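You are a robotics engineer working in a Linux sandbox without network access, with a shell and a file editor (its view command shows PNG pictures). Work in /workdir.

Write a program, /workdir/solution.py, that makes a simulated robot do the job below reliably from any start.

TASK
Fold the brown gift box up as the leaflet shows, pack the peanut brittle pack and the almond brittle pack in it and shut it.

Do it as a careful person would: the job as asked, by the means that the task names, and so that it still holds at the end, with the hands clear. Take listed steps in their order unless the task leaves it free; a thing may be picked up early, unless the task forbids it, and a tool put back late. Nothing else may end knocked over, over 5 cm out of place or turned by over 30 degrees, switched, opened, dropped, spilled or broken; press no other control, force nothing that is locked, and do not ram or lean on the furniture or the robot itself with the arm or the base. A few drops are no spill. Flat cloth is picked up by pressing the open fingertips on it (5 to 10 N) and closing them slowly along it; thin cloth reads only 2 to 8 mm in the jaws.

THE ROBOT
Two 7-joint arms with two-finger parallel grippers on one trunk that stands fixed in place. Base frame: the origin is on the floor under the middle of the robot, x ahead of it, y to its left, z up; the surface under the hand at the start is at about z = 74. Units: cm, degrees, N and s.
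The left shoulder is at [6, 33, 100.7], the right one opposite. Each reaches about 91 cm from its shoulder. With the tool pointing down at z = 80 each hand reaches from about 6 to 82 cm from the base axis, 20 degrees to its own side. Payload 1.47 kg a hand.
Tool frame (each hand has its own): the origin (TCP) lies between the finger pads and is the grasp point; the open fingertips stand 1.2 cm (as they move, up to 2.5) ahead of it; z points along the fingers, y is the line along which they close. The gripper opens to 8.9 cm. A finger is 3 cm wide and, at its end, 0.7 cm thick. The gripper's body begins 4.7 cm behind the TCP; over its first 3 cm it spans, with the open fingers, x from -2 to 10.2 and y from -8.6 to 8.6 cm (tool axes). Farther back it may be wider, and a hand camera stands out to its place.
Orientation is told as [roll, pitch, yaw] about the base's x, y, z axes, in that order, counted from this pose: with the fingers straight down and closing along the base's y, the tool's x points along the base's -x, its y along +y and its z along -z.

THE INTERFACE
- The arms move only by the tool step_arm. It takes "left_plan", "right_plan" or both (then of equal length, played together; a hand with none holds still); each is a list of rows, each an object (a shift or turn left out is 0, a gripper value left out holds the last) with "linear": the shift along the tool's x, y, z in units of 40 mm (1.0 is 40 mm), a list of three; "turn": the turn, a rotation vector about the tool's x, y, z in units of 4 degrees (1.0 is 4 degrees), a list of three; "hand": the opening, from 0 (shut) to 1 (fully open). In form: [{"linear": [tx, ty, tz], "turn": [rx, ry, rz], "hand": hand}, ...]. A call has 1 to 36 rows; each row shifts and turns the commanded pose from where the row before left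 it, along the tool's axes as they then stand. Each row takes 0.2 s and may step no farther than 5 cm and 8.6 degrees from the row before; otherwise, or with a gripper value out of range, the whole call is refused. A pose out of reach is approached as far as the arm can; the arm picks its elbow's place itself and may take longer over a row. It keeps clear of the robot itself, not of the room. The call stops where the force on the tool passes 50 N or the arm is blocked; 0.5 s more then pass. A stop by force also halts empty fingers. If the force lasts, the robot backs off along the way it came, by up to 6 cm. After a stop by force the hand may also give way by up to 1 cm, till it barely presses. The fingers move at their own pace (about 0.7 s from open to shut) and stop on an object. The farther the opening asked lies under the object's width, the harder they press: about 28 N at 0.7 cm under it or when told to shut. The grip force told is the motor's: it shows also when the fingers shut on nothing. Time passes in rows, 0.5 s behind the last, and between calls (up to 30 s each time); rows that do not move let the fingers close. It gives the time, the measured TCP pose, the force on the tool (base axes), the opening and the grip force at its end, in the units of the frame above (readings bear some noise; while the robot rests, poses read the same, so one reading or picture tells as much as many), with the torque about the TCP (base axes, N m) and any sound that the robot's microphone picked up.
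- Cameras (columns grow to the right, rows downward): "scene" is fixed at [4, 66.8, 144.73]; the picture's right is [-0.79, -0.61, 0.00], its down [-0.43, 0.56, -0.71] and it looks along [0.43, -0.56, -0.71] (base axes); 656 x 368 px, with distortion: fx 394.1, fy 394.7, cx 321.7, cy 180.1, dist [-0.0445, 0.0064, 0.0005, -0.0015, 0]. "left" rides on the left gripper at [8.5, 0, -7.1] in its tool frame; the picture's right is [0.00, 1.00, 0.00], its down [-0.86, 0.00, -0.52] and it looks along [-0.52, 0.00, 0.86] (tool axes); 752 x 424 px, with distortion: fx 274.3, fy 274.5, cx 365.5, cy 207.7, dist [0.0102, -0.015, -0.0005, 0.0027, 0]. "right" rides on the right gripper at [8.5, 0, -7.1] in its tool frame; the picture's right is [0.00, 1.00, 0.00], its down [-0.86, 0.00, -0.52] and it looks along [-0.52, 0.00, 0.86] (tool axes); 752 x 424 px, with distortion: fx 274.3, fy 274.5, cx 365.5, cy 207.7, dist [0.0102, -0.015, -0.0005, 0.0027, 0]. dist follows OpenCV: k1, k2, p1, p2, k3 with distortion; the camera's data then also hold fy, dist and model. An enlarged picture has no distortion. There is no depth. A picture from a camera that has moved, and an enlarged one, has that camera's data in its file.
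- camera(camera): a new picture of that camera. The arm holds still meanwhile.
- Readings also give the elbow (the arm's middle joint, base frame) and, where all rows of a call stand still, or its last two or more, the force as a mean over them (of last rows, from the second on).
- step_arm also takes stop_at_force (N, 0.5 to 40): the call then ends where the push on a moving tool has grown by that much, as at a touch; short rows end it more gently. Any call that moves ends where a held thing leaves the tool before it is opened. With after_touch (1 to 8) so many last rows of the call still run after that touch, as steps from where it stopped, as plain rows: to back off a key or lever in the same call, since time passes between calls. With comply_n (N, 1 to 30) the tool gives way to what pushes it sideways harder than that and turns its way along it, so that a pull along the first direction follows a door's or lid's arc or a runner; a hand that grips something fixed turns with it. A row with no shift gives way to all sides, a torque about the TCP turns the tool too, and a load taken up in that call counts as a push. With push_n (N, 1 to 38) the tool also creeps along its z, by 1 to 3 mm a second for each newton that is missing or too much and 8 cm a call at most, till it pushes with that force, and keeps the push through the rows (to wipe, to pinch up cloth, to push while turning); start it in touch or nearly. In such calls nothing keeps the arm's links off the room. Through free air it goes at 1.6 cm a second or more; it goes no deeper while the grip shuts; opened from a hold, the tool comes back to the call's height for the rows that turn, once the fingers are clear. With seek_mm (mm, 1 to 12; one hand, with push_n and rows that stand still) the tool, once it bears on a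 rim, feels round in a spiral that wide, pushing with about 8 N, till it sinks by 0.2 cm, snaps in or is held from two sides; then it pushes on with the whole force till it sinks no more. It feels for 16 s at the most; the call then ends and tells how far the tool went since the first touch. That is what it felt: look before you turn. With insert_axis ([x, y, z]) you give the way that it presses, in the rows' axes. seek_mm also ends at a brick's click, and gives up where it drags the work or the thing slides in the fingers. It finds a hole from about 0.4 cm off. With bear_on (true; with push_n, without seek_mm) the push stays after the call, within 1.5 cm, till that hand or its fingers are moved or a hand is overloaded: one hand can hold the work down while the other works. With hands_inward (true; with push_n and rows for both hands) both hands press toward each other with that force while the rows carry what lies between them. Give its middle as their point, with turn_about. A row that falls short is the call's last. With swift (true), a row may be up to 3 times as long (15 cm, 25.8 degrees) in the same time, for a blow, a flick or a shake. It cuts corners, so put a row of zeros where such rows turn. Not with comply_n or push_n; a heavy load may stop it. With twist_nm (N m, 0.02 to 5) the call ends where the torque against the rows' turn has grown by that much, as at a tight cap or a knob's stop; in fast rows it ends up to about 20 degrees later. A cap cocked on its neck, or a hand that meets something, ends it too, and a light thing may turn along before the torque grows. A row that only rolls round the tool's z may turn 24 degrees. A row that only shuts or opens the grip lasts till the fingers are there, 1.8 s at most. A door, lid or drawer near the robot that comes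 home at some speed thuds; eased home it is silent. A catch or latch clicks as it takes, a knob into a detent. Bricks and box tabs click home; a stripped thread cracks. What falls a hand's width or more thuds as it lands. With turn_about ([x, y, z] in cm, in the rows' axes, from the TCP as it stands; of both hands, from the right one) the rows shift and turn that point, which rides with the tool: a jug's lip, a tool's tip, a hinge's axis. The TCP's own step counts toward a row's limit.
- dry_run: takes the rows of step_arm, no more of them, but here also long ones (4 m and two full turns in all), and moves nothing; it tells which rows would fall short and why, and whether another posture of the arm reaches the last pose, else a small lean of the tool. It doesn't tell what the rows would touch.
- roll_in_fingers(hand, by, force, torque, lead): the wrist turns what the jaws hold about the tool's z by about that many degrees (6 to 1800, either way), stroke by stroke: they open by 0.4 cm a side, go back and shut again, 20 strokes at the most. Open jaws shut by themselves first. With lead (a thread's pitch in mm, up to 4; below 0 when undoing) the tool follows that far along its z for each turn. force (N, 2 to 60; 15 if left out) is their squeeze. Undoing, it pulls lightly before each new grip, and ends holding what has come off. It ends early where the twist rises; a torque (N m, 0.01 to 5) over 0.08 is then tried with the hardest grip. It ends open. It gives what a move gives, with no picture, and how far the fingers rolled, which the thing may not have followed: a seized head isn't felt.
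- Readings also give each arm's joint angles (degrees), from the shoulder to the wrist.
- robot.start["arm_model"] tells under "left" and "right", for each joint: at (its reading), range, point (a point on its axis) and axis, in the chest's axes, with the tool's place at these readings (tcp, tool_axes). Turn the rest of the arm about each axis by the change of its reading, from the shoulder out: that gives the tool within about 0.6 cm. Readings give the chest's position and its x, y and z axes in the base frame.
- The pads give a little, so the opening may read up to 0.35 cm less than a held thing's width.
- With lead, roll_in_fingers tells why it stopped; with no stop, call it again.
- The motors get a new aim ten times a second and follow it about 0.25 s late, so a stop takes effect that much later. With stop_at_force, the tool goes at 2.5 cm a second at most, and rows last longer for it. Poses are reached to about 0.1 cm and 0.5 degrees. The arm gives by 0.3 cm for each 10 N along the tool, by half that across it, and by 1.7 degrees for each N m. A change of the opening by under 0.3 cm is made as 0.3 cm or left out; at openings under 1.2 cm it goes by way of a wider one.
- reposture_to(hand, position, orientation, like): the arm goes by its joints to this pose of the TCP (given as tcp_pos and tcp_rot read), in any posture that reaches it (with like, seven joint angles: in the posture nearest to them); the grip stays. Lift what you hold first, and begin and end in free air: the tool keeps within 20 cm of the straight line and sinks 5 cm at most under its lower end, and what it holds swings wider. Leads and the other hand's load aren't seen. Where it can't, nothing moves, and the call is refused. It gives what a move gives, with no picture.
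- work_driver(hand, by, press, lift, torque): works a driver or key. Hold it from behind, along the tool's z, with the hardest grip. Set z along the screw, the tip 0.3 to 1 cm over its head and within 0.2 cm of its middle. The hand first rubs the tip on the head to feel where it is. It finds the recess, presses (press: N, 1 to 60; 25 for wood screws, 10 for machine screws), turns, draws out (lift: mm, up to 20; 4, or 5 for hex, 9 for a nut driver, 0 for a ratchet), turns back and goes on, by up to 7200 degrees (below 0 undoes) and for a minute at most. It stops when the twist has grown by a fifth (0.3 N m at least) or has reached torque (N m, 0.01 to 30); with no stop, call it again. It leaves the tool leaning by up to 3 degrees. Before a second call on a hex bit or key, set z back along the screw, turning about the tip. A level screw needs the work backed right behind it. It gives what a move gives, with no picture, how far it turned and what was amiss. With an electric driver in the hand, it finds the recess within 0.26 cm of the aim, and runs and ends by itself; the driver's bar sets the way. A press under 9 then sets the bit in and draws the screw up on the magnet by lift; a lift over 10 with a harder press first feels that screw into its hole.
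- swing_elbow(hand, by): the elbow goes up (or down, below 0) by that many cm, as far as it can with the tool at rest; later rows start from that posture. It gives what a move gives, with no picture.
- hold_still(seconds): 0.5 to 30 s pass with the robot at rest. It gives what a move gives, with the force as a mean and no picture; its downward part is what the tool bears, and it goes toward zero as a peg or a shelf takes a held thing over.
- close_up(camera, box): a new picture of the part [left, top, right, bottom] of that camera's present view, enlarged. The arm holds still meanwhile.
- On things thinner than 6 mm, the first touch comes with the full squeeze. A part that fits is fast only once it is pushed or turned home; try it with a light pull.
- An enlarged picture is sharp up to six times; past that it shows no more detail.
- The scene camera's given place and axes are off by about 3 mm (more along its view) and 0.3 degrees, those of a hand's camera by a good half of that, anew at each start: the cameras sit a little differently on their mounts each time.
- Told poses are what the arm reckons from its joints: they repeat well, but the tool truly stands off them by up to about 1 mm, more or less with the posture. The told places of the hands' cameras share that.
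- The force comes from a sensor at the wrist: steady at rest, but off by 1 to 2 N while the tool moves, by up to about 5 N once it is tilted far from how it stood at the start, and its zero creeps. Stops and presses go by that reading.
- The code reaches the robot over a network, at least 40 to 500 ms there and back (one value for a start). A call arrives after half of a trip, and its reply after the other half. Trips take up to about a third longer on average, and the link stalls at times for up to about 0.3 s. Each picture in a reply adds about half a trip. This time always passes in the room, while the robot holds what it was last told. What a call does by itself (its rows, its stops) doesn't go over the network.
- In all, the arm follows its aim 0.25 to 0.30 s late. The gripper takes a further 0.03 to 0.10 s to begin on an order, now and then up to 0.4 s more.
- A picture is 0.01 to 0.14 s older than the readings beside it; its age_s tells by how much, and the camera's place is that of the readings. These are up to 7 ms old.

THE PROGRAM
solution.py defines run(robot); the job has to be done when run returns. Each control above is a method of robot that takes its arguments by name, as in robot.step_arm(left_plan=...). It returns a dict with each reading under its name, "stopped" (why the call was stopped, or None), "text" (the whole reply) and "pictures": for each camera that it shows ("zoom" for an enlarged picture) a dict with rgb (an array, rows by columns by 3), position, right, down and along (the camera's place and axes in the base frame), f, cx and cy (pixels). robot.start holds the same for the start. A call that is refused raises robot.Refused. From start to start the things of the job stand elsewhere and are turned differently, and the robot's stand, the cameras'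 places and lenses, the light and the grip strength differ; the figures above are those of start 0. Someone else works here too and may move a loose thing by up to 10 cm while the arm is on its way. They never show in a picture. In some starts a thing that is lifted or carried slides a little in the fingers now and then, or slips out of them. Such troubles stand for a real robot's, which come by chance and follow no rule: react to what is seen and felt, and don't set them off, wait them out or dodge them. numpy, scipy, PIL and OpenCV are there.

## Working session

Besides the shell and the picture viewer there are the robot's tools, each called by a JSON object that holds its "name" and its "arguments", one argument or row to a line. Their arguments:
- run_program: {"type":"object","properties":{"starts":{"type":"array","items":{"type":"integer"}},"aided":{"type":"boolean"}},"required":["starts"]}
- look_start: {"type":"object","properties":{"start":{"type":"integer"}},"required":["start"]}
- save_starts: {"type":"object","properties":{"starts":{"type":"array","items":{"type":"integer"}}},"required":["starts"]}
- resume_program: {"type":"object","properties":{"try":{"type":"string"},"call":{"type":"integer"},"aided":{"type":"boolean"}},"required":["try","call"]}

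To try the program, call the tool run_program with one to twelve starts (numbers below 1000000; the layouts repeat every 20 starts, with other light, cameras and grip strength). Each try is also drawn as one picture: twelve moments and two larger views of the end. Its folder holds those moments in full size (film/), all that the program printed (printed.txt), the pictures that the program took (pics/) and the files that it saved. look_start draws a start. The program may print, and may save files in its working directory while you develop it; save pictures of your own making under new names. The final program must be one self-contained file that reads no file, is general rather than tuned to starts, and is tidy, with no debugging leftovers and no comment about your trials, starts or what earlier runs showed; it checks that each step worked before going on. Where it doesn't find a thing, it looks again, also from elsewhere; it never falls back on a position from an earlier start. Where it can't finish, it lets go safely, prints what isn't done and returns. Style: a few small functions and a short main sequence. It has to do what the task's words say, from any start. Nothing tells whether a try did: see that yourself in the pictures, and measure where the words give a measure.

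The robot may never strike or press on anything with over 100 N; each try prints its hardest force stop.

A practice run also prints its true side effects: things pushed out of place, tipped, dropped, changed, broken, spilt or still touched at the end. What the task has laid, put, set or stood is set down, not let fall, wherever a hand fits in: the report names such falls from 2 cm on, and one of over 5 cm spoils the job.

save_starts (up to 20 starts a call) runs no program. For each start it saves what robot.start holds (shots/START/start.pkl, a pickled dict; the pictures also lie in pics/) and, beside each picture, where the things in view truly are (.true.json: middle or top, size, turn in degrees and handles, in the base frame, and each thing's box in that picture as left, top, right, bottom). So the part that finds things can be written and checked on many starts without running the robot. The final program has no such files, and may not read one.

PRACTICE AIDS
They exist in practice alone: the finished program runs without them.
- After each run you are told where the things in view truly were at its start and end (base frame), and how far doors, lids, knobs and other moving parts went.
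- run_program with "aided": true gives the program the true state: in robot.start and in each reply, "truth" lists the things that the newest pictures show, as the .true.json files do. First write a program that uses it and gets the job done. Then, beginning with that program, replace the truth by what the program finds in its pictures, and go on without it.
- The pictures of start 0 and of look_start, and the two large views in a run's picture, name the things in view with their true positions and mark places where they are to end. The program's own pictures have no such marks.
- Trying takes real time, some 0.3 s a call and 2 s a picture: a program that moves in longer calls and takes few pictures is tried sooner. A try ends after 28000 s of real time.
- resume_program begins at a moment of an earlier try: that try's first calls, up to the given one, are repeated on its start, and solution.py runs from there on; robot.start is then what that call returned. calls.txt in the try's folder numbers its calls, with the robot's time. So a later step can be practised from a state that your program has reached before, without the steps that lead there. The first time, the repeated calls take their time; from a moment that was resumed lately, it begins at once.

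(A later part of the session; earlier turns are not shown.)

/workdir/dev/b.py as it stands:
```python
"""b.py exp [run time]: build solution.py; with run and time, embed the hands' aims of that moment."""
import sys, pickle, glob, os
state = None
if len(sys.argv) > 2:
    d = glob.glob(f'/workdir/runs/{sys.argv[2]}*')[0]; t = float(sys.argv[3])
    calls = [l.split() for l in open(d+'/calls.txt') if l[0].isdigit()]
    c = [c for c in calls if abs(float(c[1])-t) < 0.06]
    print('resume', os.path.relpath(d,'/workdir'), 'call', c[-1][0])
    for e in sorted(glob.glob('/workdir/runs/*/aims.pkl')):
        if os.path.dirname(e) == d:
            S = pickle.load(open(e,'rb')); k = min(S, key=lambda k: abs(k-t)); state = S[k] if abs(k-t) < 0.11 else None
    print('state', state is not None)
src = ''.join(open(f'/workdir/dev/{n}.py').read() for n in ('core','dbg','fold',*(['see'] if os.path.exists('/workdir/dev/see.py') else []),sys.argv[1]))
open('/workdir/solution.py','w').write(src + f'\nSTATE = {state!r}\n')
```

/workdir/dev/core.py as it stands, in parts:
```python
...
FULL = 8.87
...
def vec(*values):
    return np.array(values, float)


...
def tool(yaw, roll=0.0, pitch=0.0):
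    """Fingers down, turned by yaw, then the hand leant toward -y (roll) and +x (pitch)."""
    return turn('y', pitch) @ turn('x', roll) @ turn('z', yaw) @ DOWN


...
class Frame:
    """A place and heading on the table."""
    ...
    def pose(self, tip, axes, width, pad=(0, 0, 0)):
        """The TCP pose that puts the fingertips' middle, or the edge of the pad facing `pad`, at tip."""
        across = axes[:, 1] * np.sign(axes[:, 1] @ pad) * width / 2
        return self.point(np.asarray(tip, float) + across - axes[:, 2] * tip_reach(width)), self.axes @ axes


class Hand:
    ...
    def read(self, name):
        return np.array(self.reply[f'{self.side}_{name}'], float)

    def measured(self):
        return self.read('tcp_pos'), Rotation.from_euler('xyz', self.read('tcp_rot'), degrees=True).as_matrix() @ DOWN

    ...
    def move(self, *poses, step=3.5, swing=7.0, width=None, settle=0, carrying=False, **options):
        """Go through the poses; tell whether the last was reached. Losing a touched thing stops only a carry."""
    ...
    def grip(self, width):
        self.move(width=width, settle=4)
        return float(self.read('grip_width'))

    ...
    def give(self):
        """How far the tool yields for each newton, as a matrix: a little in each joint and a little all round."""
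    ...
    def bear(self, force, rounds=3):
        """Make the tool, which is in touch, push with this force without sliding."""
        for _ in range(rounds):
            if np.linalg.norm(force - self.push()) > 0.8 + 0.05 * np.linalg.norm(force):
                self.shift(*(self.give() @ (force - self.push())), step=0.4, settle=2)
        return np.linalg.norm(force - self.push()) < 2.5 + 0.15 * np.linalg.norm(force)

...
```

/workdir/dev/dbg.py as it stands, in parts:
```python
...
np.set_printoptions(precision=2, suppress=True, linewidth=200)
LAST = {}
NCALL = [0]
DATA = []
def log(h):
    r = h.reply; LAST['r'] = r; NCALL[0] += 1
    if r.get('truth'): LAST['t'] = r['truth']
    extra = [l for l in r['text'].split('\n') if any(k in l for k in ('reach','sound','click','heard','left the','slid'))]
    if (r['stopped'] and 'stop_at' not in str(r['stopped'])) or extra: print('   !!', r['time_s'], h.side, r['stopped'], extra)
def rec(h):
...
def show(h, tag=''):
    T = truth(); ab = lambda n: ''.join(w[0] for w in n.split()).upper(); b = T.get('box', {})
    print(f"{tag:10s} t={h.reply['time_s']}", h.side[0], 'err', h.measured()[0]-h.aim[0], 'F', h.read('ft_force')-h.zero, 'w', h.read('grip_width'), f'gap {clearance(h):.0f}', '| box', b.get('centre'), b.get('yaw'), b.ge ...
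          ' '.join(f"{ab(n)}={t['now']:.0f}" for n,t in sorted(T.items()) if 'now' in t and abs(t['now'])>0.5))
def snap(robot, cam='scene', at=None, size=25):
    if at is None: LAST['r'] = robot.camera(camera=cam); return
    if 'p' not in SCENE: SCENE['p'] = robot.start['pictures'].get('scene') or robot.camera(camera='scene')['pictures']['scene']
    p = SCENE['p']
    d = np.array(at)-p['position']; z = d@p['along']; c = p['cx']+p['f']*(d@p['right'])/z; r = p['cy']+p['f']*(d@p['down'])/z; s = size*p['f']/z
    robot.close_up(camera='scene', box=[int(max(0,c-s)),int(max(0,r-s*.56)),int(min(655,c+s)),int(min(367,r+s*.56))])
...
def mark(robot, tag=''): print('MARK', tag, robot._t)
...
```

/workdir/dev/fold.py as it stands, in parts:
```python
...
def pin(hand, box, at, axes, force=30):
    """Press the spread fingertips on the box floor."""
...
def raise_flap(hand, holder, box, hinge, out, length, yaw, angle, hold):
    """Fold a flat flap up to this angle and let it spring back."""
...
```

{"name": "resume_program", "arguments": {
  "try": "runs/044_start4",
  "call": 173,
  "aided": true
}}

```text
start 4: the program ran to its end; ended at 306 s after 16 calls; force stops 0; side effects: gift box is still touched; picture: runs/045_start4/film.png
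truly, at the start (base frame, cm): brown gift box middle [48.0, 19.1, 74.1], turned 3.0 degrees; peanut brittle pack middle [43.7, -24.6, 75.7], turned 22.0 degrees; brown gift box inside top [48.0, 19.2, 74.3], turned 3.0 degrees; almond brittle pack middle [52.4, -21.2, 75.7], turned 22.0 degrees; brittle board middle [48.1, -22.9, 74.4], turned 22.0 degrees; brown gift box left side middle [37.1, 18.5, 74.1], turned to 0.0 degrees (shut 90.0, open 0.0); brown gift box front wall middle [48.5, 9.2, 74.1], turned to -0.0 degrees (shut 90.0, open 0.0); brown gift box left front ear middle [37.6, 8.4, 74.1], turned to -0.0 degrees (shut 90.0, open 0.0); brown gift box wall top middle [48.6, 6.6, 74.1], turned to -0.0 degrees (shut 90.0, open 0.0); brown gift box back wall middle [47.5, 29.0, 74.1], turned to -0.0 degrees (shut 90.0, open 0.0); brown gift box left back ear middle [36.6, 28.4, 74.1], turned to 0.0 degrees (shut 90.0, open 0.0); brown gift box inner wall middle [48.8, 4.0, 74.1], turned to 0.0 degrees (shut 90.0, open 0.0); brown gift box right side middle [58.9, 19.6, 74.1], turned to 0.0 degrees (shut 90.0, open 0.0); brown gift box right front ear middle [59.4, 9.5, 74.1], turned to -0.0 degrees (shut 90.0, open 0.0); brown gift box right back ear middle [58.4, 29.5, 74.1], turned to 0.0 degrees (shut 90.0, open 0.0); brown gift box lid middle [47.0, 38.4, 74.1], turned to 0.0 degrees (shut 90.0, open 0.0)
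truly, at the end (base frame, cm): brown gift box middle [47.9, 19.3, 74.1], turned 3.0 degrees; peanut brittle pack middle [43.7, -24.6, 75.7], turned 22.0 degrees; brown gift box inside top [47.8, 19.4, 74.3], turned 3.0 degrees; almond brittle pack middle [52.4, -21.2, 75.7], turned 22.0 degrees; brown gift box wall top middle [48.2, 11.9, 78.6], turned to 93.3 degrees (shut 90.0, open 0.0); brown gift box back wall middle [47.4, 29.2, 74.1], turned to 0.0 degrees (shut 90.0, open 0.0); brown gift box left back ear middle [41.4, 26.3, 76.4], turned to 89.5 degrees (shut 90.0, open 0.0); brown gift box right back ear middle [53.6, 26.9, 76.4], turned to 89.6 degrees (shut 90.0, open 0.0); brown gift box front wall middle [48.2, 11.6, 76.4], turned to 89.4 degrees (shut 90.0, open 0.0); brown gift box inner wall middle [48.2, 12.3, 76.4], turned to 85.8 degrees (shut 90.0, open 0.0); brown gift box left side middle [39.2, 18.9, 76.4], turned to 89.6 degrees (shut 90.0, open 0.0); brown gift box right side middle [56.5, 19.6, 76.4], turned to 89.6 degrees (shut 90.0, open 0.0); brown gift box right front ear middle [54.0, 12.2, 76.4], turned to 89.6 degrees (shut 90.0, open 0.0); brown gift box lid middle [47.0, 38.6, 74.2], turned to -0.0 degrees (shut 90.0, open 0.0); brown gift box left lid wing middle [37.1, 38.4, 74.2], turned to 0.0 degrees (shut 90.0, open 0.0); brown gift box right lid wing middle [56.9, 39.3, 74.2], turned to 0.0 degrees (shut 90.0, open 0.0)
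truly, parts that move: brown gift box left side turns from 90 (shut) to 0 (open) degrees: 0 at the start, 0 to 90.1 on the way, 89.6 at the end; brown gift box front wall turns from 90 (shut) to 0 (open) degrees: -0 at the start, -0 to 89.9 on the way, 89.4 at the end; brown gift box left front ear turns from 90 (shut) to 0 (open) degrees: -0 at the start, -0 to -0 on the way, -0 at the end; brown gift box wall top turns from 90 (shut) to 0 (open) degrees: -0 at the start, -0 to 96.9 on the way, 93.3 at the end; brown gift box back wall turns from 90 (shut) to 0 (open) degrees: -0 at the start, -0 to -0 on the way, 0 at the end; brown gift box left back ear turns from 90 (shut) to 0 (open) degrees: 0 at the start, 0 to 89.6 on the way, 89.5 at the end; brown gift box inner wall turns from 90 (shut) to 0 (open) degrees: 0 at the start, 0 to 107.8 on the way, 85.8 at the end; brown gift box right side turns from 90 (shut) to 0 (open) degrees: 0 at the start, 0 to 90.1 on the way, 89.6 at the end
   !! 297.1 right None ['heard: click, click']
touch      t=297.1 r err [0.03 0.04 0.17] F [-0.1 -0.5  3.3] w 0.0 gap 8 | box [47.9, 19.3, 74.1] 3.0 0 FW=89 IW=98 LBE=90 LS=89 RBE=90 RS=89 WT=81
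[ 0.03 -7.26  4.87]
bear       t=298.5 r err [0.18 0.25 0.74] F [-0.9  0.  10.4] w 0.0 gap 8 | box [47.9, 19.3, 74.1] 3.0 0 FW=90 IW=98 LBE=90 LS=89 RBE=90 RS=89 WT=81
[ 0.03 -7.26  4.87] ['chest axes', 'chest position', 'left_elbow', 'left_ft_force', 'left_grip_force', 'left_grip_width', 'left_joint angles', 'left_mean force', 'left_tcp_pos', 'left_tcp_rot', 'left_wrist_torque', 'pictures', "right joints allow a turn about the tool's z of", 'right_elbow', 'right_ft_force', 'right_grip_force', 'right_grip_width', 'right_joint angles', 'right_mean force', 'right_tcp_pos', 'right_tcp_rot', 'right_wrist_torque', 'stopped', 'text', 'time_s', 'truth']
bear       t=301.3 r err [0.41 0.48 1.58] F [-0.3 -0.3 19.9] w 0.0 gap 8 | box [47.9, 19.3, 74.1] 3.0 0 FW=90 IW=92 LBE=90 LS=89 RBE=90 RS=89 WT=87
[ 0.01 -7.25  4.78] 
bear       t=302.9 r err [0.66 0.74 2.4 ] F [ 1.1  0.6 28.9] w 0.0 gap 8 | box [47.9, 19.3, 74.1] 3.0 0 FW=90 IW=88 LBE=90 LS=89 RBE=90 RS=89 WT=91
[ 0.   -7.26  4.74] 
bear       t=304.3 r err [0.81 0.97 3.09] F [ 0.2  0.6 37.5] w 0.0 gap 8 | box [47.9, 19.3, 74.1] 3.0 0 FW=90 IW=86 LBE=90 LS=90 RBE=90 RS=90 WT=93
[ 0.   -7.26  4.71] 
up         t=306.2 r err [-0.07  0.06 -0.02] F [-0.2  0.   0. ] w 0.0 gap 9 | box [47.9, 19.3, 74.1] 3.0 0 FW=89 IW=86 LBE=90 LS=90 RBE=90 RS=90 WT=93
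MARK  306.2
```

```bash
cd /workdir; python3 - <<'EOF'
s=open('dev/dbg.py').read()
s=s.replace("""' '.join(f"{ab(n)}={t['now']:.0f}" for n,t in sorted(T.items()) if 'now' in t and abs(t['now'])>0.5))""","""' '.join(f"{ab(n)}={t['now']:.0f}" for n,t in sorted(T.items()) if 'now' in t and abs(t['now'])>0.5 and not (ab(n) in HIDE and abs(t['now']-90)<4)))""")
s=s.replace("LAST = {}","LAST = {}\nHIDE = {'LBE','RBE','LFE','RFE'}")
s=s.replace("'err', h.measured()[0]-h.aim[0], 'F', h.read('ft_force')-h.zero,","'e', (h.measured()[0]-h.aim[0]).round(1), 'F', (h.read('ft_force')-h.zero).round(0),")
s=s.replace("'| box', b.get('centre'), b.get('yaw'), b.get('tilt'),","'|', *b.get('centre',[]), b.get('yaw'), b.get('tilt') or '',")
s=s.replace("r['stopped'], extra)","str(r['stopped'])[:70], [e[:150] for e in extra if not e.startswith('stopped')])")
open('dev/dbg.py','w').write(s)
EOF
cat > dev/e2.py <<'EOF'
def test(robot, L, R):
    HIDE.update({'LS','RS','FW','WT','IW'})
    box = Frame(47.9,19.3,3.0)
    L.move((L.aim[0] - 12 * L.aim[1][:, 2], L.aim[1])); show(L,'unpin')
    L.move(box.pose((0,30,14), tool(270), FULL))
    R.move(box.pose((0,-5,16), tool(90,33), 6), box.pose((0,14,12), tool(90,33), 6)); show(R,'over')
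    pin(R, box, (0,16.6), tool(90,33)); show(R,'pin'); print(R.read('joint angles'))
    mark(robot)
    L.move(box.pose((9,26,10), tool(270), FULL))
    raise_flap(L, R, box, vec(8.2,22.2,0), U, 3.65, 270, 160, 4)
    L.move(box.pose((9,27,10), tool(270), FULL), box.pose((-9,27,10), tool(270), FULL))
    raise_flap(L, R, box, vec(-8.2,22.2,0), -U, 3.65, 270, 160, 4)
    mark(robot)
    L.move(box.pose((-4,30,11), tool(270), FULL), box.pose((0,30,11), tool(180), FULL))
    raise_flap(L, R, box, vec(0,26.4,0), V, 3.7, 180, 170, 4)
    snap(robot,'left')
    mark(robot)
EOF
python3 dev/b.py e2 045 306.2
```

```text
resume runs/045_start4 call 187
state True
```

{"name": "resume_program", "arguments": {
  "try": "runs/045_start4",
  "call": 187,
  "aided": true
}}

```text
start 4: the program crashed; ended at 333 s after 12 calls; force stops 0; side effects: gift box lid is still touched; picture: runs/046_start4/film.png
truly, at the start (base frame, cm): brown gift box middle [48.0, 19.1, 74.1], turned 3.0 degrees; peanut brittle pack middle [43.7, -24.6, 75.7], turned 22.0 degrees; brown gift box inside top [48.0, 19.2, 74.3], turned 3.0 degrees; almond brittle pack middle [52.4, -21.2, 75.7], turned 22.0 degrees; brittle board middle [48.1, -22.9, 74.4], turned 22.0 degrees; brown gift box left side middle [37.1, 18.5, 74.1], turned to 0.0 degrees (shut 90.0, open 0.0); brown gift box front wall middle [48.5, 9.2, 74.1], turned to -0.0 degrees (shut 90.0, open 0.0); brown gift box left front ear middle [37.6, 8.4, 74.1], turned to -0.0 degrees (shut 90.0, open 0.0); brown gift box wall top middle [48.6, 6.6, 74.1], turned to -0.0 degrees (shut 90.0, open 0.0); brown gift box back wall middle [47.5, 29.0, 74.1], turned to -0.0 degrees (shut 90.0, open 0.0); brown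 gift box left back ear middle [36.6, 28.4, 74.1], turned to 0.0 degrees (shut 90.0, open 0.0); brown gift box inner wall middle [48.8, 4.0, 74.1], turned to 0.0 degrees (shut 90.0, open 0.0); brown gift box right side middle [58.9, 19.6, 74.1], turned to 0.0 degrees (shut 90.0, open 0.0); brown gift box right front ear middle [59.4, 9.5, 74.1], turned to -0.0 degrees (shut 90.0, open 0.0); brown gift box right back ear middle [58.4, 29.5, 74.1], turned to 0.0 degrees (shut 90.0, open 0.0); brown gift box lid middle [47.0, 38.4, 74.1], turned to 0.0 degrees (shut 90.0, open 0.0)
truly, at the end (base frame, cm): brown gift box middle [47.7, 19.4, 74.2], turned 3.0 degrees; brown gift box inside top [47.7, 19.6, 74.3], turned 3.0 degrees; brown gift box lid middle [46.8, 38.7, 74.1], turned to 0.0 degrees (shut 90.0, open 0.0); brown gift box back wall middle [47.3, 29.3, 74.1], turned to -0.0 degrees (shut 90.0, open 0.0); brown gift box left back ear middle [41.3, 26.4, 76.4], turned to 89.5 degrees (shut 90.0, open 0.0); brown gift box right back ear middle [53.5, 27.0, 76.4], turned to 89.6 degrees (shut 90.0, open 0.0); brown gift box left lid wing middle [36.9, 38.5, 74.2], turned to 0.1 degrees (shut 90.0, open 0.0); brown gift box right lid wing middle [56.7, 39.4, 74.2], turned to 0.1 degrees (shut 90.0, open 0.0); brown gift box lid flap middle [46.4, 47.6, 74.2], turned to 0.0 degrees (shut 90.0, open 0.0); brown gift box left side middle [39.1, 19.0, 76.4], turned to 89.6 degrees (shut 90.0, open 0.0); brown gift box right side middle [56.4, 19.8, 76.4], turned to 89.6 degrees (shut 90.0, open 0.0); brown gift box inner wall middle [48.1, 12.4, 76.4], turned to 85.8 degrees (shut 90.0, open 0.0); brown gift box wall top middle [48.1, 12.0, 78.6], turned to 93.3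 degrees (shut 90.0, open 0.0); brown gift box front wall middle [48.1, 11.7, 76.4], turned to 89.4 degrees (shut 90.0, open 0.0)
truly, parts that move: brown gift box left side turns from 90 (shut) to 0 (open) degrees: 0 at the start, 0 to 89.6 on the way, 89.6 at the end; brown gift box front wall turns from 90 (shut) to 0 (open) degrees: -0 at the start, -0 to 89.8 on the way, 89.4 at the end; brown gift box left front ear turns from 90 (shut) to 0 (open) degrees: -0 at the start, -0 to -0 on the way, -0 at the end; brown gift box wall top turns from 90 (shut) to 0 (open) degrees: -0 at the start, -0 to 93.3 on the way, 93.3 at the end; brown gift box back wall turns from 90 (shut) to 0 (open) degrees: -0 at the start, -0 to -0 on the way, -0 at the end; brown gift box left back ear turns from 90 (shut) to 0 (open) degrees: 0 at the start, 0 to 89.5 on the way, 89.5 at the end; brown gift box inner wall turns from 90 (shut) to 0 (open) degrees: 0 at the start, 0 to 100.9 on the way, 85.8 at the end; brown gift box right side turns from 90 (shut) to 0 (open) degrees: 0 at the start, 0 to 89.6 on the way, 89.6 at the end
unpin      t=307.6 l e [-0.1 -0.  -0.2] F [-0.  0. -0.] w 5.91 gap 13 | 47.8 19.3 74.1 3.0  IW=86
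over       t=314.8 r e [ 0.  -0.1  0.1] F [-1. -1. -0.] w 0.0 gap 14 | 47.8 19.3 74.1 3.0  IW=86
   !! 325.7 right stopped in row 11 (right hand): the arm was blocked; the commanded pos []
   !! 329.0 right stopped in row 11 (right hand): the arm was blocked; the commanded pos []
   !! 333.0 right stopped in row 12 (right hand): the arm was blocked; the commanded pos []
Traceback (most recent call last):
  File "solution.py", line 236, in run
    try: test(robot, L, R)
         ~~~~^^^^^^^^^^^^^
  File "solution.py", line 380, in test
    pin(R, box, (0,16.6), tool(90,33)); show(R,'pin'); print(R.read('joint angles'))
    ~~~^^^^^^^^^^^^^^^^^^^^^^^^^^^^^^^
  File "solution.py", line 251, in pin
    raise Trouble('the box could not be held down')
<run_path>.Trouble: the box could not be held down
```

```bash
cd /workdir; sed -i 's/ err \\\[\[^\]\]\*\\\]\/\/; s\///' dev/p.sh; cat > dev/p.sh <<'EOF'
#!/bin/bash
d=$(ls -d /workdir/runs/* | tail -${3:-1} | head -1)
sed -E 's/  +/ /g; s/\[ /[/g; s/\. /, /g' $d/printed.txt | cut -c1-${W:-170} | sed -n "${1:-1},${2:-60}p"
tail -1 $d/calls.txt
EOF
dev/p.sh 1 22
```

```text
unpin t=307.6 l e [-0.1 -0, -0.2] F [-0, 0, -0.] w 5.91 gap 13 | 47.8 19.3 74.1 3.0 IW=86
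over t=314.8 r e [0, -0.1 0.1] F [-1, -1, -0.] w 0.0 gap 14 | 47.8 19.3 74.1 3.0 IW=86
 !! 325.7 right stopped in row 11 (right hand): the arm was blocked; the commanded pos []
 !! 329.0 right stopped in row 11 (right hand): the arm was blocked; the commanded pos []
 !! 333.0 right stopped in row 12 (right hand): the arm was blocked; the commanded pos []
Traceback (most recent call last):
 File "solution.py", line 236, in run
 try: test(robot, L, R)
 ~~~~^^^^^^^^^^^^^
 File "solution.py", line 380, in test
 pin(R, box, (0,16.6), tool(90,33)); show(R,'pin'); print(R.read('joint angles'))
 ~~~^^^^^^^^^^^^^^^^^^^^^^^^^^^^^^^
 File "solution.py", line 251, in pin
 raise Trouble('the box could not be held down')
<run_path>.Trouble: the box could not be held down
199 333.0 s step_arm
```

View /workdir/runs/046_start4/film/11_333s.png

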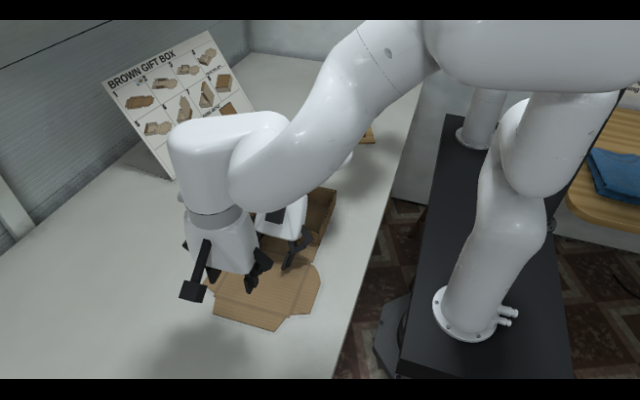

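```bash
cd /workdir; tail -14 runs/046_start4/calls.txt; ls runs/046_start4/film
```

```text
186 304.3 s step_arm
187 306.2 s step_arm
188 307.6 s step_arm
189 309.4 s step_arm
190 314.8 s step_arm
191 316.6 s step_arm
192 317.7 s step_arm
193 318.9 s step_arm
194 320.0 s step_arm
195 321.2 s step_arm
196 322.4 s step_arm
197 325.7 s step_arm
198 329.0 s step_arm
199 333.0 s step_arm
00_287s.png
01_287s.png
02_303s.png
03_303s.png
04_303s.png
05_303s.png
06_319s.png
07_319s.png
08_319s.png
09_319s.png
10_333s.png
11_333s.png
```

```bash
cd /workdir; cat >> dev/fold.py <<'EOF'


def slide_tray(hand, box, goal):
    """Take the front wall between the fingers and draw the box over the table."""
    at = lambda frame, z, width: frame.pose((0, -7.27, z), tool(180), width)
    hand.move(at(box, 8, 1), width=4)
    hand.move(at(box, 2, 1))
    hand.grip(0.8); show(hand,'pinch')
    hand.move(at(goal, 2, 1), step=0.8, swing=2, settle=1); show(hand,'slid')
    hand.grip(3)
    hand.move(at(goal, 9, 1))
    return goal
EOF
cat > dev/e2.py <<'EOF'
def test(robot, L, R):
    HIDE.update({'LS','RS','FW','WT','IW'})
    box = Frame(47.9,19.3,3.0)
    L.move((L.aim[0] - 12 * L.aim[1][:, 2], L.aim[1])); show(L,'unpin')
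    L.move(box.pose((0,23,14), tool(270), FULL))
    box = slide_tray(R, box, Frame(46,12,0))
    R.move(box.pose((0,-5,16), tool(90,33), 6), box.pose((0,14,12), tool(90,33), 6), width=6); show(R,'over')
    pin(R, box, (0,16.6), tool(90,33)); show(R,'pin'); print(R.read('joint angles'))
    mark(robot)
    L.move(box.pose((9,26,10), tool(270), FULL))
    raise_flap(L, R, box, vec(8.2,22.2,0), U, 3.65, 270, 160, 4)
    L.move(box.pose((9,27,10), tool(270), FULL), box.pose((-9,27,10), tool(270), FULL))
    raise_flap(L, R, box, vec(-8.2,22.2,0), -U, 3.65, 270, 160, 4)
    mark(robot)
    L.move(box.pose((-4,30,11), tool(270), FULL), box.pose((0,30,11), tool(180), FULL))
    raise_flap(L, R, box, vec(0,26.4,0), V, 3.7, 180, 170, 4)
    snap(robot,'left')
    mark(robot)
EOF
python3 dev/b.py e2 045 306.2
```

```text
resume runs/045_start4 call 187
state True
```

{"name": "resume_program", "arguments": {
  "try": "runs/045_start4",
  "call": 187,
  "aided": true
}}

```text
start 4: the program ran to its end; ended at 463 s after 97 calls; force stops 0; side effects: gift box lid is still touched; picture: runs/047_start4/film.png
truly, at the start (base frame, cm): brown gift box middle [48.0, 19.1, 74.1], turned 3.0 degrees; peanut brittle pack middle [43.7, -24.6, 75.7], turned 22.0 degrees; brown gift box inside top [48.0, 19.2, 74.3], turned 3.0 degrees; almond brittle pack middle [52.4, -21.2, 75.7], turned 22.0 degrees; brittle board middle [48.1, -22.9, 74.4], turned 22.0 degrees; brown gift box left side middle [37.1, 18.5, 74.1], turned to 0.0 degrees (shut 90.0, open 0.0); brown gift box front wall middle [48.5, 9.2, 74.1], turned to -0.0 degrees (shut 90.0, open 0.0); brown gift box left front ear middle [37.6, 8.4, 74.1], turned to -0.0 degrees (shut 90.0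, open 0.0); brown gift box wall top middle [48.6, 6.6, 74.1], turned to -0.0 degrees (shut 90.0, open 0.0); brown gift box back wall middle [47.5, 29.0, 74.1], turned to -0.0 degrees (shut 90.0, open 0.0); brown gift box left back ear middle [36.6, 28.4, 74.1], turned to 0.0 degrees (shut 90.0, open 0.0); brown gift box inner wall middle [48.8, 4.0, 74.1], turned to 0.0 degrees (shut 90.0, open 0.0); brown gift box right side middle [58.9, 19.6, 74.1], turned to 0.0 degrees (shut 90.0, open 0.0); brown gift box right front ear middle [59.4, 9.5, 74.1], turned to -0.0 degrees (shut 90.0, open 0.0); brown gift box right back ear middle [58.4, 29.5, 74.1], turned to 0.0 degrees (shut 90.0, open 0.0); brown gift box lid middle [47.0, 38.4, 74.1], turned to 0.0 degrees (shut 90.0, open 0.0)
truly, at the end (base frame, cm): brown gift box middle [45.9, 12.0, 74.2], turned -2.0 degrees; brown gift box lid middle [46.4, 31.3, 74.1], turned to 0.1 degrees (shut 90.0, open 0.0); brown gift box back wall middle [46.2, 21.9, 74.1], turned to -0.1 degrees (shut 90.0, open 0.0); brown gift box left lid wing middle [36.5, 31.9, 74.2], turned to 0.1 degrees (shut 90.0, open 0.0); brown gift box left back ear middle [40.0, 19.5, 76.4], turned to 89.5 degrees (shut 90.0, open 0.0); brown gift box lid flap middle [46.6, 38.3, 76.0], turned to 95.0 degrees (shut 90.0, open 0.0); brown gift box right lid wing middle [54.8, 31.3, 75.8], turned to 84.0 degrees (shut 90.0, open 0.0); brown gift box right back ear middle [52.2, 19.1, 76.4], turned to 89.5 degrees (shut 90.0, open 0.0); brown gift box left side middle [37.2, 12.2, 76.4], turned to 89.5 degrees (shut 90.0, open 0.0); brown gift box right side middle [54.5, 11.7, 76.4], turned to 89.5 degrees (shut 90.0, open 0.0); brown gift box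 inner wall middle [45.7, 5.0, 76.4], turned to 87.1 degrees (shut 90.0, open 0.0); brown gift box wall top middle [45.7, 4.6, 78.6], turned to 91.9 degrees (shut 90.0, open 0.0)
truly, parts that move: brown gift box left side turns from 90 (shut) to 0 (open) degrees: 0 at the start, 0 to 89.6 on the way, 89.5 at the end; brown gift box front wall turns from 90 (shut) to 0 (open) degrees: -0 at the start, -0 to 89.5 on the way, 89.4 at the end; brown gift box left front ear turns from 90 (shut) to 0 (open) degrees: -0 at the start, -0 to -0 on the way, -0 at the end; brown gift box wall top turns from 90 (shut) to 0 (open) degrees: -0 at the start, -0 to 93.4 on the way, 91.9 at the end; brown gift box back wall turns from 90 (shut) to 0 (open) degrees: -0 at the start, -0.1 to -0 on the way, -0.1 at the end; brown gift box left back ear turns from 90 (shut) to 0 (open) degrees: 0 at the start, 0 to 89.5 on the way, 89.5 at the end; brown gift box inner wall turns from 90 (shut) to 0 (open) degrees: 0 at the start, 0 to 87.1 on the way, 87.1 at the end; brown gift box right side turns from 90 (shut) to 0 (open) degrees: 0 at the start, 0 to 89.6 on the way, 89.5 at the end
 [ 0.1 -0.1  0.3] F [0. 0. 5.] w 4.43 gap 4 | 45.9 12.1 74.2 0.0  RLW=147
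back       t=374.5 l e [-0.1 -0.1 -0.1] F [-0. -0.  0.] w 4.4 gap 7 | 45.9 12.1 74.2 0.0  RLW=84
   !! 380.7 right stopped in row 4 (right hand): the arm was blocked; the commanded pose []
   !! 381.9 right stopped in row 1 (right hand): the held thing left the tool; the comma []
   !! 385.7 right stopped in row 14 (right hand): the arm was blocked; the commanded pos []
brace      t=385.7 r e [0. 0. 0.] F [-1. -1.  4.] w 6.05 gap 11 | 45.9 12.2 74.2 0.0  RLW=84
table      t=393.6 l e [0.1 0.  0.1] F [0. 0. 1.] w 8.88 gap 3 | 45.9 12.2 74.2 0.0  RLW=84
edge       t=398.4 l e [-0.2  0.   0.1] F [-4.  1.  5.] w 8.88 gap 3 | 45.9 12.2 74.2 0.0  RLW=84
bear       t=403.1 l e [0.  0.1 0. ] F [-0. -0. -0.] w 8.88 gap 4 | 45.9 11.9 74.2 -2.0  RLW=84
   edge off [3.39 0.08 1.4 ]
flick      t=405.7 l e [ 0.  -0.   0.1] F [-0.  0. -0.] w 8.88 gap 4 | 45.9 11.9 74.1 -2.0  RLW=84
off        t=407.1 l e [0.  0.  0.1] F [-0.  0. -0.] w 8.88 gap 4 | 45.9 11.9 74.1 -2.0  RLW=84
under      t=412.2 l e [-0.1  0.   0.1] F [-0. -0. -0.] w 4.4 gap 4 | 45.9 12.0 74.2 -2.0  RLW=84
over       t=413.9 l e [-0.1  0.   0. ] F [-0.  0.  0.] w 4.4 gap 4 | 45.9 12.0 74.2 -2.0  RLW=84
held       t=418.5 l e [-0.1  0.   0.1] F [-0.  0.  0.] w 4.4 gap 4 | 45.9 12.0 74.2 -2.0  RLW=84
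back       t=420.9 l e [-0.1  0.   0.1] F [-0.  0.  0.] w 4.4 gap 7 | 45.9 12.0 74.2 -2.0  RLW=84
MARK  420.9
brace      t=429.8 r e [1.4 0.2 2.8] F [ 1. -7. 33.] w 6.48 gap 12 | 45.9 12.0 74.2 -2.0  RLW=84
table      t=440.1 l e [ 0.  -0.   0.2] F [0. 0. 1.] w 8.88 gap 3 | 45.9 12.0 74.2 -2.0  RLW=84
edge       t=444.9 l e [-0.   0.2  0.2] F [1. 5. 2.] w 8.88 gap 3 | 45.9 12.0 74.2 -2.0  RLW=84
bear       t=446.3 l e [-0.   1.   0.1] F [-0. 18.  2.] w 8.91 gap 2 | 45.9 12.0 74.2 -2.0  RLW=84
   edge off [ 0.04 -0.   -0.03]
flick      t=448.6 l e [0.1 0.9 0.3] F [-1. 17.  7.] w 8.91 gap 2 | 45.9 12.0 74.2 -2.0  LF=34 RLW=84
off        t=449.6 l e [-0.1 -0.1  0.1] F [ 0. -0.  0.] w 8.88 gap 4 | 45.9 12.0 74.2 -2.0  LF=12 RLW=84
under      t=454.0 l e [-0.   0.2  0.2] F [-0.  4.  2.] w 4.48 gap 5 | 45.9 12.0 74.2 -2.0  LF=69 RLW=84
over       t=455.6 l e [0.  0.  0.3] F [0. 0. 4.] w 4.4 gap 1 | 45.9 12.0 74.2 -2.0  LF=163 RLW=84
held       t=460.1 l e [0.  0.  0.2] F [0. 0. 4.] w 4.4 gap 1 | 45.9 12.0 74.2 -2.0  LF=164 RLW=84
back       t=462.5 l e [-0.   0.   0.1] F [-0. -0. -0.] w 4.4 gap 9 | 45.9 12.0 74.2 -2.0  LF=95 RLW=84
MARK  462.5
```

```bash
cd /workdir; dev/p.sh 1 24
```

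```text
unpin t=307.6 l e [-0.1 -0, -0.2] F [-0, 0, -0.] w 5.91 gap 13 | 47.8 19.3 74.1 3.0 IW=86
pinch t=313.5 r e [0, 0, -0.1] F [0, 0, 0.] w 0.97 gap 18 | 47.8 19.4 74.2 3.0 
slid t=316.3 r e [-0, -0, -0.] F [-0, -0, 0.] w 0.97 gap 24 | 45.8 12.1 74.2 0.0 
over t=324.2 r e [-0, -0, -0.] F [-1, -1, -0.] w 6.05 gap 14 | 45.8 12.1 74.2 0.0 
pin t=335.8 r e [0.7 0.7 2.8] F [-0, -1, 30.] w 6.32 gap 15 | 45.8 12.1 74.2 0.0 
[45.5 51.2 12.2 86.5 36.9 18.1 108.1]
MARK 335.8
brace t=341.7 r e [-0.1 1.1 3, ] F [-8, 1, 34.] w 6.32 gap 10 | 45.8 12.1 74.2 0.0 
table t=351.1 l e [-0.1 -0, 0.1] F [-0, 1, 3.] w 8.88 gap 3 | 45.8 12.1 74.2 0.0 
edge t=355.9 l e [0.1 -0.1 0.1] F [4, 0, 2.] w 8.88 gap 3 | 45.8 12.1 74.2 0.0 
bear t=357.4 l e [0.8 -0.1 0.4] F [17, 0, 0.] w 8.91 gap 4 | 45.9 12.1 74.2 0.0 RLW=1
 edge off [-0.16 -0.08 -0.09]
flick t=359.8 l e [1, -0.1 0.6] F [15, 0, 5.] w 8.91 gap 4 | 45.9 12.1 74.2 0.0 RLW=34
off t=361.6 l e [-0.1 -0.1 0, ] F [-0, 0, 0.] w 8.88 gap 4 | 45.9 12.1 74.2 0.0 RLW=12
under t=365.9 l e [0.5 -0.1 0.5] F [7, -0, 3.] w 4.56 gap 4 | 45.9 12.1 74.2 0.0 RLW=61
over t=367.6 l e [0.2 -0.1 0.5] F [1, 0, 6.] w 4.48 gap 4 | 45.9 12.1 74.2 0.0 RLW=143
held t=372.1 l e [0.1 -0.1 0.3] F [0, 0, 5.] w 4.43 gap 4 | 45.9 12.1 74.2 0.0 RLW=147
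back t=374.5 l e [-0.1 -0.1 -0.1] F [-0, -0, 0.] w 4.4 gap 7 | 45.9 12.1 74.2 0.0 RLW=84
 !! 380.7 right stopped in row 4 (right hand): the arm was blocked; the commanded pose []
 !! 381.9 right stopped in row 1 (right hand): the held thing left the tool; the comma []
 !! 385.7 right stopped in row 14 (right hand): the arm was blocked; the commanded pos []
brace t=385.7 r e [0, 0, 0.] F [-1, -1, 4.] w 6.05 gap 11 | 45.9 12.2 74.2 0.0 RLW=84
table t=393.6 l e [0.1 0, 0.1] F [0, 0, 1.] w 8.88 gap 3 | 45.9 12.2 74.2 0.0 RLW=84
edge t=398.4 l e [-0.2 0, 0.1] F [-4, 1, 5.] w 8.88 gap 3 | 45.9 12.2 74.2 0.0 RLW=84
284 462.6 s camera
```

```bash
cd /workdir; python3 - <<'EOF'
s=open('dev/core.py').read()
s=s.replace('''        """Make the tool, which is in touch, push with this force without sliding."""
''','''        """Make the tool, which is in touch, push with this force without sliding; less if the arm is too soft there."""
        force = force * min(1, 3.0 / np.linalg.norm(self.give() @ force))
''')
open('dev/core.py','w').write(s)
EOF
cat > dev/e2.py <<'EOF'
def test(robot, L, R):
    HIDE.update({'LS','RS','FW','WT','IW'})
    box = Frame(45.8,12.1,0)
    L.move(box.pose((9,26,10), tool(270), FULL))
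    raise_flap(L, R, box, vec(8.2,22.2,0), U, 3.65, 270, 175, 4)
    L.move(box.pose((9,27,10), tool(270), FULL), box.pose((-9,27,10), tool(270), FULL))
    raise_flap(L, R, box, vec(-8.2,22.2,0), -U, 3.65, 270, 175, 4)
    mark(robot)
    L.move(box.pose((-4,30,11), tool(270), FULL), box.pose((0,30,11), tool(180), FULL))
    raise_flap(L, R, box, vec(0,26.4,0), V, 3.7, 180, 182, 6)
    snap(robot,'left')
    mark(robot)
EOF
python3 dev/b.py e2 047 335.8
```

```text
resume runs/047_start4 call 204
state True
```

{"name": "resume_program", "arguments": {
  "try": "runs/047_start4",
  "call": 204,
  "aided": true
}}

```text
start 4: the program ran to its end; ended at 450 s after 75 calls; force stops 0; side effects: gift box lid is still touched; picture: runs/048_start4/film.png
truly, at the start (base frame, cm): brown gift box middle [48.0, 19.1, 74.1], turned 3.0 degrees; peanut brittle pack middle [43.7, -24.6, 75.7], turned 22.0 degrees; brown gift box inside top [48.0, 19.2, 74.3], turned 3.0 degrees; almond brittle pack middle [52.4, -21.2, 75.7], turned 22.0 degrees; brittle board middle [48.1, -22.9, 74.4], turned 22.0 degrees; brown gift box left side middle [37.1, 18.5, 74.1], turned to 0.0 degrees (shut 90.0, open 0.0); brown gift box front wall middle [48.5, 9.2, 74.1], turned to -0.0 degrees (shut 90.0, open 0.0); brown gift box left front ear middle [37.6, 8.4, 74.1], turned to -0.0 degrees (shut 90.0, open 0.0); brown gift box wall top middle [48.6, 6.6, 74.1], turned to -0.0 degrees (shut 90.0, open 0.0); brown gift box back wall middle [47.5, 29.0, 74.1], turned to -0.0 degrees (shut 90.0, open 0.0); brown gift box left back ear middle [36.6, 28.4, 74.1], turned to 0.0 degrees (shut 90.0, open 0.0); brown gift box inner wall middle [48.8, 4.0, 74.1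], turned to 0.0 degrees (shut 90.0, open 0.0); brown gift box right side middle [58.9, 19.6, 74.1], turned to 0.0 degrees (shut 90.0, open 0.0); brown gift box right front ear middle [59.4, 9.5, 74.1], turned to -0.0 degrees (shut 90.0, open 0.0); brown gift box right back ear middle [58.4, 29.5, 74.1], turned to 0.0 degrees (shut 90.0, open 0.0); brown gift box lid middle [47.0, 38.4, 74.1], turned to 0.0 degrees (shut 90.0, open 0.0)
truly, at the end (base frame, cm): brown gift box middle [45.9, 11.9, 74.2], turned -2.0 degrees; brown gift box lid middle [46.4, 31.2, 74.1], turned to 0.1 degrees (shut 90.0, open 0.0); brown gift box back wall middle [46.2, 21.9, 74.1], turned to -0.0 degrees (shut 90.0, open 0.0); brown gift box lid flap middle [46.6, 38.0, 75.9], turned to 101.8 degrees (shut 90.0, open 0.0); brown gift box right lid wing middle [54.6, 31.3, 75.9], turned to 92.3 degrees (shut 90.0, open 0.0); brown gift box left back ear middle [40.0, 19.4, 76.4], turned to 89.5 degrees (shut 90.0, open 0.0); brown gift box left lid wing middle [36.6, 31.8, 74.5], turned to 11.4 degrees (shut 90.0, open 0.0); brown gift box right back ear middle [52.2, 19.1, 76.4], turned to 89.5 degrees (shut 90.0, open 0.0); brown gift box left side middle [37.3, 12.2, 76.4], turned to 89.5 degrees (shut 90.0, open 0.0); brown gift box right side middle [54.6, 11.7, 76.4], turned to 89.5 degrees (shut 90.0, open 0.0); brown gift box inner wall middle [45.7, 5.0, 76.4], turned to 87.1 degrees (shut 90.0, open 0.0); brown gift box wall top middle [45.7, 4.6, 78.6], turned to 91.9 degrees (shut 90.0, open 0.0)
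truly, parts that move: brown gift box left side turns from 90 (shut) to 0 (open) degrees: 0 at the start, 0 to 89.6 on the way, 89.5 at the end; brown gift box front wall turns from 90 (shut) to 0 (open) degrees: -0 at the start, -0 to 89.5 on the way, 89.4 at the end; brown gift box left front ear turns from 90 (shut) to 0 (open) degrees: -0 at the start, -0 to -0 on the way, -0 at the end; brown gift box wall top turns from 90 (shut) to 0 (open) degrees: -0 at the start, -0 to 93.4 on the way, 91.9 at the end; brown gift box back wall turns from 90 (shut) to 0 (open) degrees: -0 at the start, -0.1 to -0 on the way, -0 at the end; brown gift box left back ear turns from 90 (shut) to 0 (open) degrees: 0 at the start, 0 to 89.5 on the way, 89.5 at the end; brown gift box inner wall turns from 90 (shut) to 0 (open) degrees: 0 at the start, 0 to 87.1 on the way, 87.1 at the end; brown gift box right side turns from 90 (shut) to 0 (open) degrees: 0 at the start, 0 to 89.6 on the way, 89.5 at the end
=58
over       t=365.6 l e [ 0.2 -0.1  0.5] F [ 1. -0.  6.] w 4.48 gap 4 | 45.9 12.1 74.2 1.0  RLW=157
held       t=370.1 l e [ 0.1 -0.1  0.4] F [ 1. -0.  5.] w 4.48 gap 4 | 45.9 12.1 74.2 1.0  RLW=160
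back       t=372.7 l e [-0.1 -0.1 -0. ] F [-0.  0. -0.] w 4.43 gap 8 | 45.9 12.1 74.2 1.0  RLW=92
brace      t=380.0 r e [1.1 0.4 2.4] F [ 4. -1. 24.] w 6.37 gap 11 | 45.9 12.1 74.2 1.0  RLW=92
table      t=388.1 l e [-0.1 -0.   0. ] F [-2. -0.  2.] w 8.88 gap 4 | 45.9 12.1 74.2 1.0  RLW=92
edge       t=390.5 l e [-0.3 -0.  -0. ] F [-4.  1.  5.] w 8.88 gap 4 | 45.9 12.1 74.2 1.0  RLW=92
bear       t=394.4 l e [-1.1  0.  -0.5] F [-15.   2.   0.] w 8.91 gap 4 | 45.9 12.1 74.2 0.0  LLW=3 RLW=92
   edge off [0.26 0.18 0.12]
flick      t=396.8 l e [-0.  -0.1 -0.1] F [-0.  0. -0.] w 8.88 gap 4 | 45.9 12.1 74.2 0.0  LLW=6 RLW=92
off        t=397.9 l e [-0.1 -0.  -0.1] F [-0.  0. -0.] w 8.88 gap 3 | 45.9 12.1 74.2 0.0  LLW=6 RLW=92
under      t=402.8 l e [-1.1  0.  -0.3] F [-17.   3.   5.] w 4.72 gap 4 | 45.9 12.1 74.1 -1.0  LLW=32 RLW=92
over       t=404.4 l e [-0.1 -0.  -0.1] F [-0. -0.  0.] w 4.4 gap 3 | 45.9 12.0 74.2 -2.0  LLW=11 RLW=92
held       t=409.0 l e [-0.1  0.  -0.1] F [-0.  0.  0.] w 4.4 gap 4 | 45.9 12.0 74.2 -2.0  LLW=11 RLW=92
back       t=411.3 l e [-0.2 -0.  -0. ] F [-0. -0. -0.] w 4.4 gap 8 | 45.9 12.0 74.2 -2.0  LLW=11 RLW=92
MARK  411.3
brace      t=418.7 r e [1.  0.3 2.5] F [ 2. -5. 27.] w 6.37 gap 12 | 45.9 12.0 74.2 -2.0  LLW=11 RLW=92
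table      t=425.9 l e [-0.1 -0.1  0. ] F [1. 0. 2.] w 8.88 gap 4 | 45.9 12.0 74.2 -2.0  LLW=11 RLW=92
edge       t=430.6 l e [-0.1  0.2 -0. ] F [1. 4. 2.] w 8.88 gap 3 | 45.9 12.0 74.2 -2.0  LLW=11 RLW=92
bear       t=432.0 l e [-0.2  0.9 -0. ] F [-1. 16.  1.] w 8.91 gap 3 | 45.9 11.9 74.2 -2.0  LLW=11 LF=1 RLW=92
   edge off [-0.16 -0.1   0.03]
flick      t=434.4 l e [-0.1  0.8  0.1] F [-1. 15.  5.] w 8.91 gap 2 | 45.9 11.9 74.2 -2.0  LLW=11 LF=34 RLW=92
off        t=435.5 l e [-0.1 -0.1 -0. ] F [-0. -0.  0.] w 8.83 gap 4 | 45.9 11.9 74.2 -2.0  LLW=11 LF=12 RLW=92
under      t=439.9 l e [0.  0.2 0.1] F [0. 4. 2.] w 4.43 gap 5 | 45.9 11.9 74.2 -2.0  LLW=11 LF=68 RLW=92
over       t=441.5 l e [0.  0.1 0.4] F [-2.  1.  7.] w 4.43 gap 2 | 45.9 11.9 74.2 -2.0  LLW=11 LF=172 RLW=92
held       t=448.0 l e [0.  0.1 0.4] F [-2.  1.  7.] w 4.43 gap 2 | 45.9 11.9 74.2 -2.0  LLW=11 LF=172 RLW=92
back       t=450.4 l e [-0.2 -0.1 -0. ] F [ 0. -0.  0.] w 4.35 gap 9 | 45.9 11.9 74.2 -2.0  LLW=11 LF=102 RLW=92
MARK  450.4
```

```bash
cd /workdir; dev/p.sh 1 16 | grep -E "brace|flick|held|back|!!"
```

```text
brace t=340.9 r e [-0.2 0.9 2.4] F [-6, 0, 27.] w 6.24 gap 11 | 45.8 12.1 74.2 0.0 
flick t=358.7 l e [1, 0.1 0.7] F [16, 1, 4.] w 8.91 gap 4 | 45.9 12.1 74.2 1.0 RLW=30
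held t=370.1 l e [0.1 -0.1 0.4] F [1, -0, 5.] w 4.48 gap 4 | 45.9 12.1 74.2 1.0 RLW=160
back t=372.7 l e [-0.1 -0.1 -0, ] F [-0, 0, -0.] w 4.43 gap 8 | 45.9 12.1 74.2 1.0 RLW=92
brace t=380.0 r e [1.1 0.4 2.4] F [4, -1, 24.] w 6.37 gap 11 | 45.9 12.1 74.2 1.0 RLW=92
```

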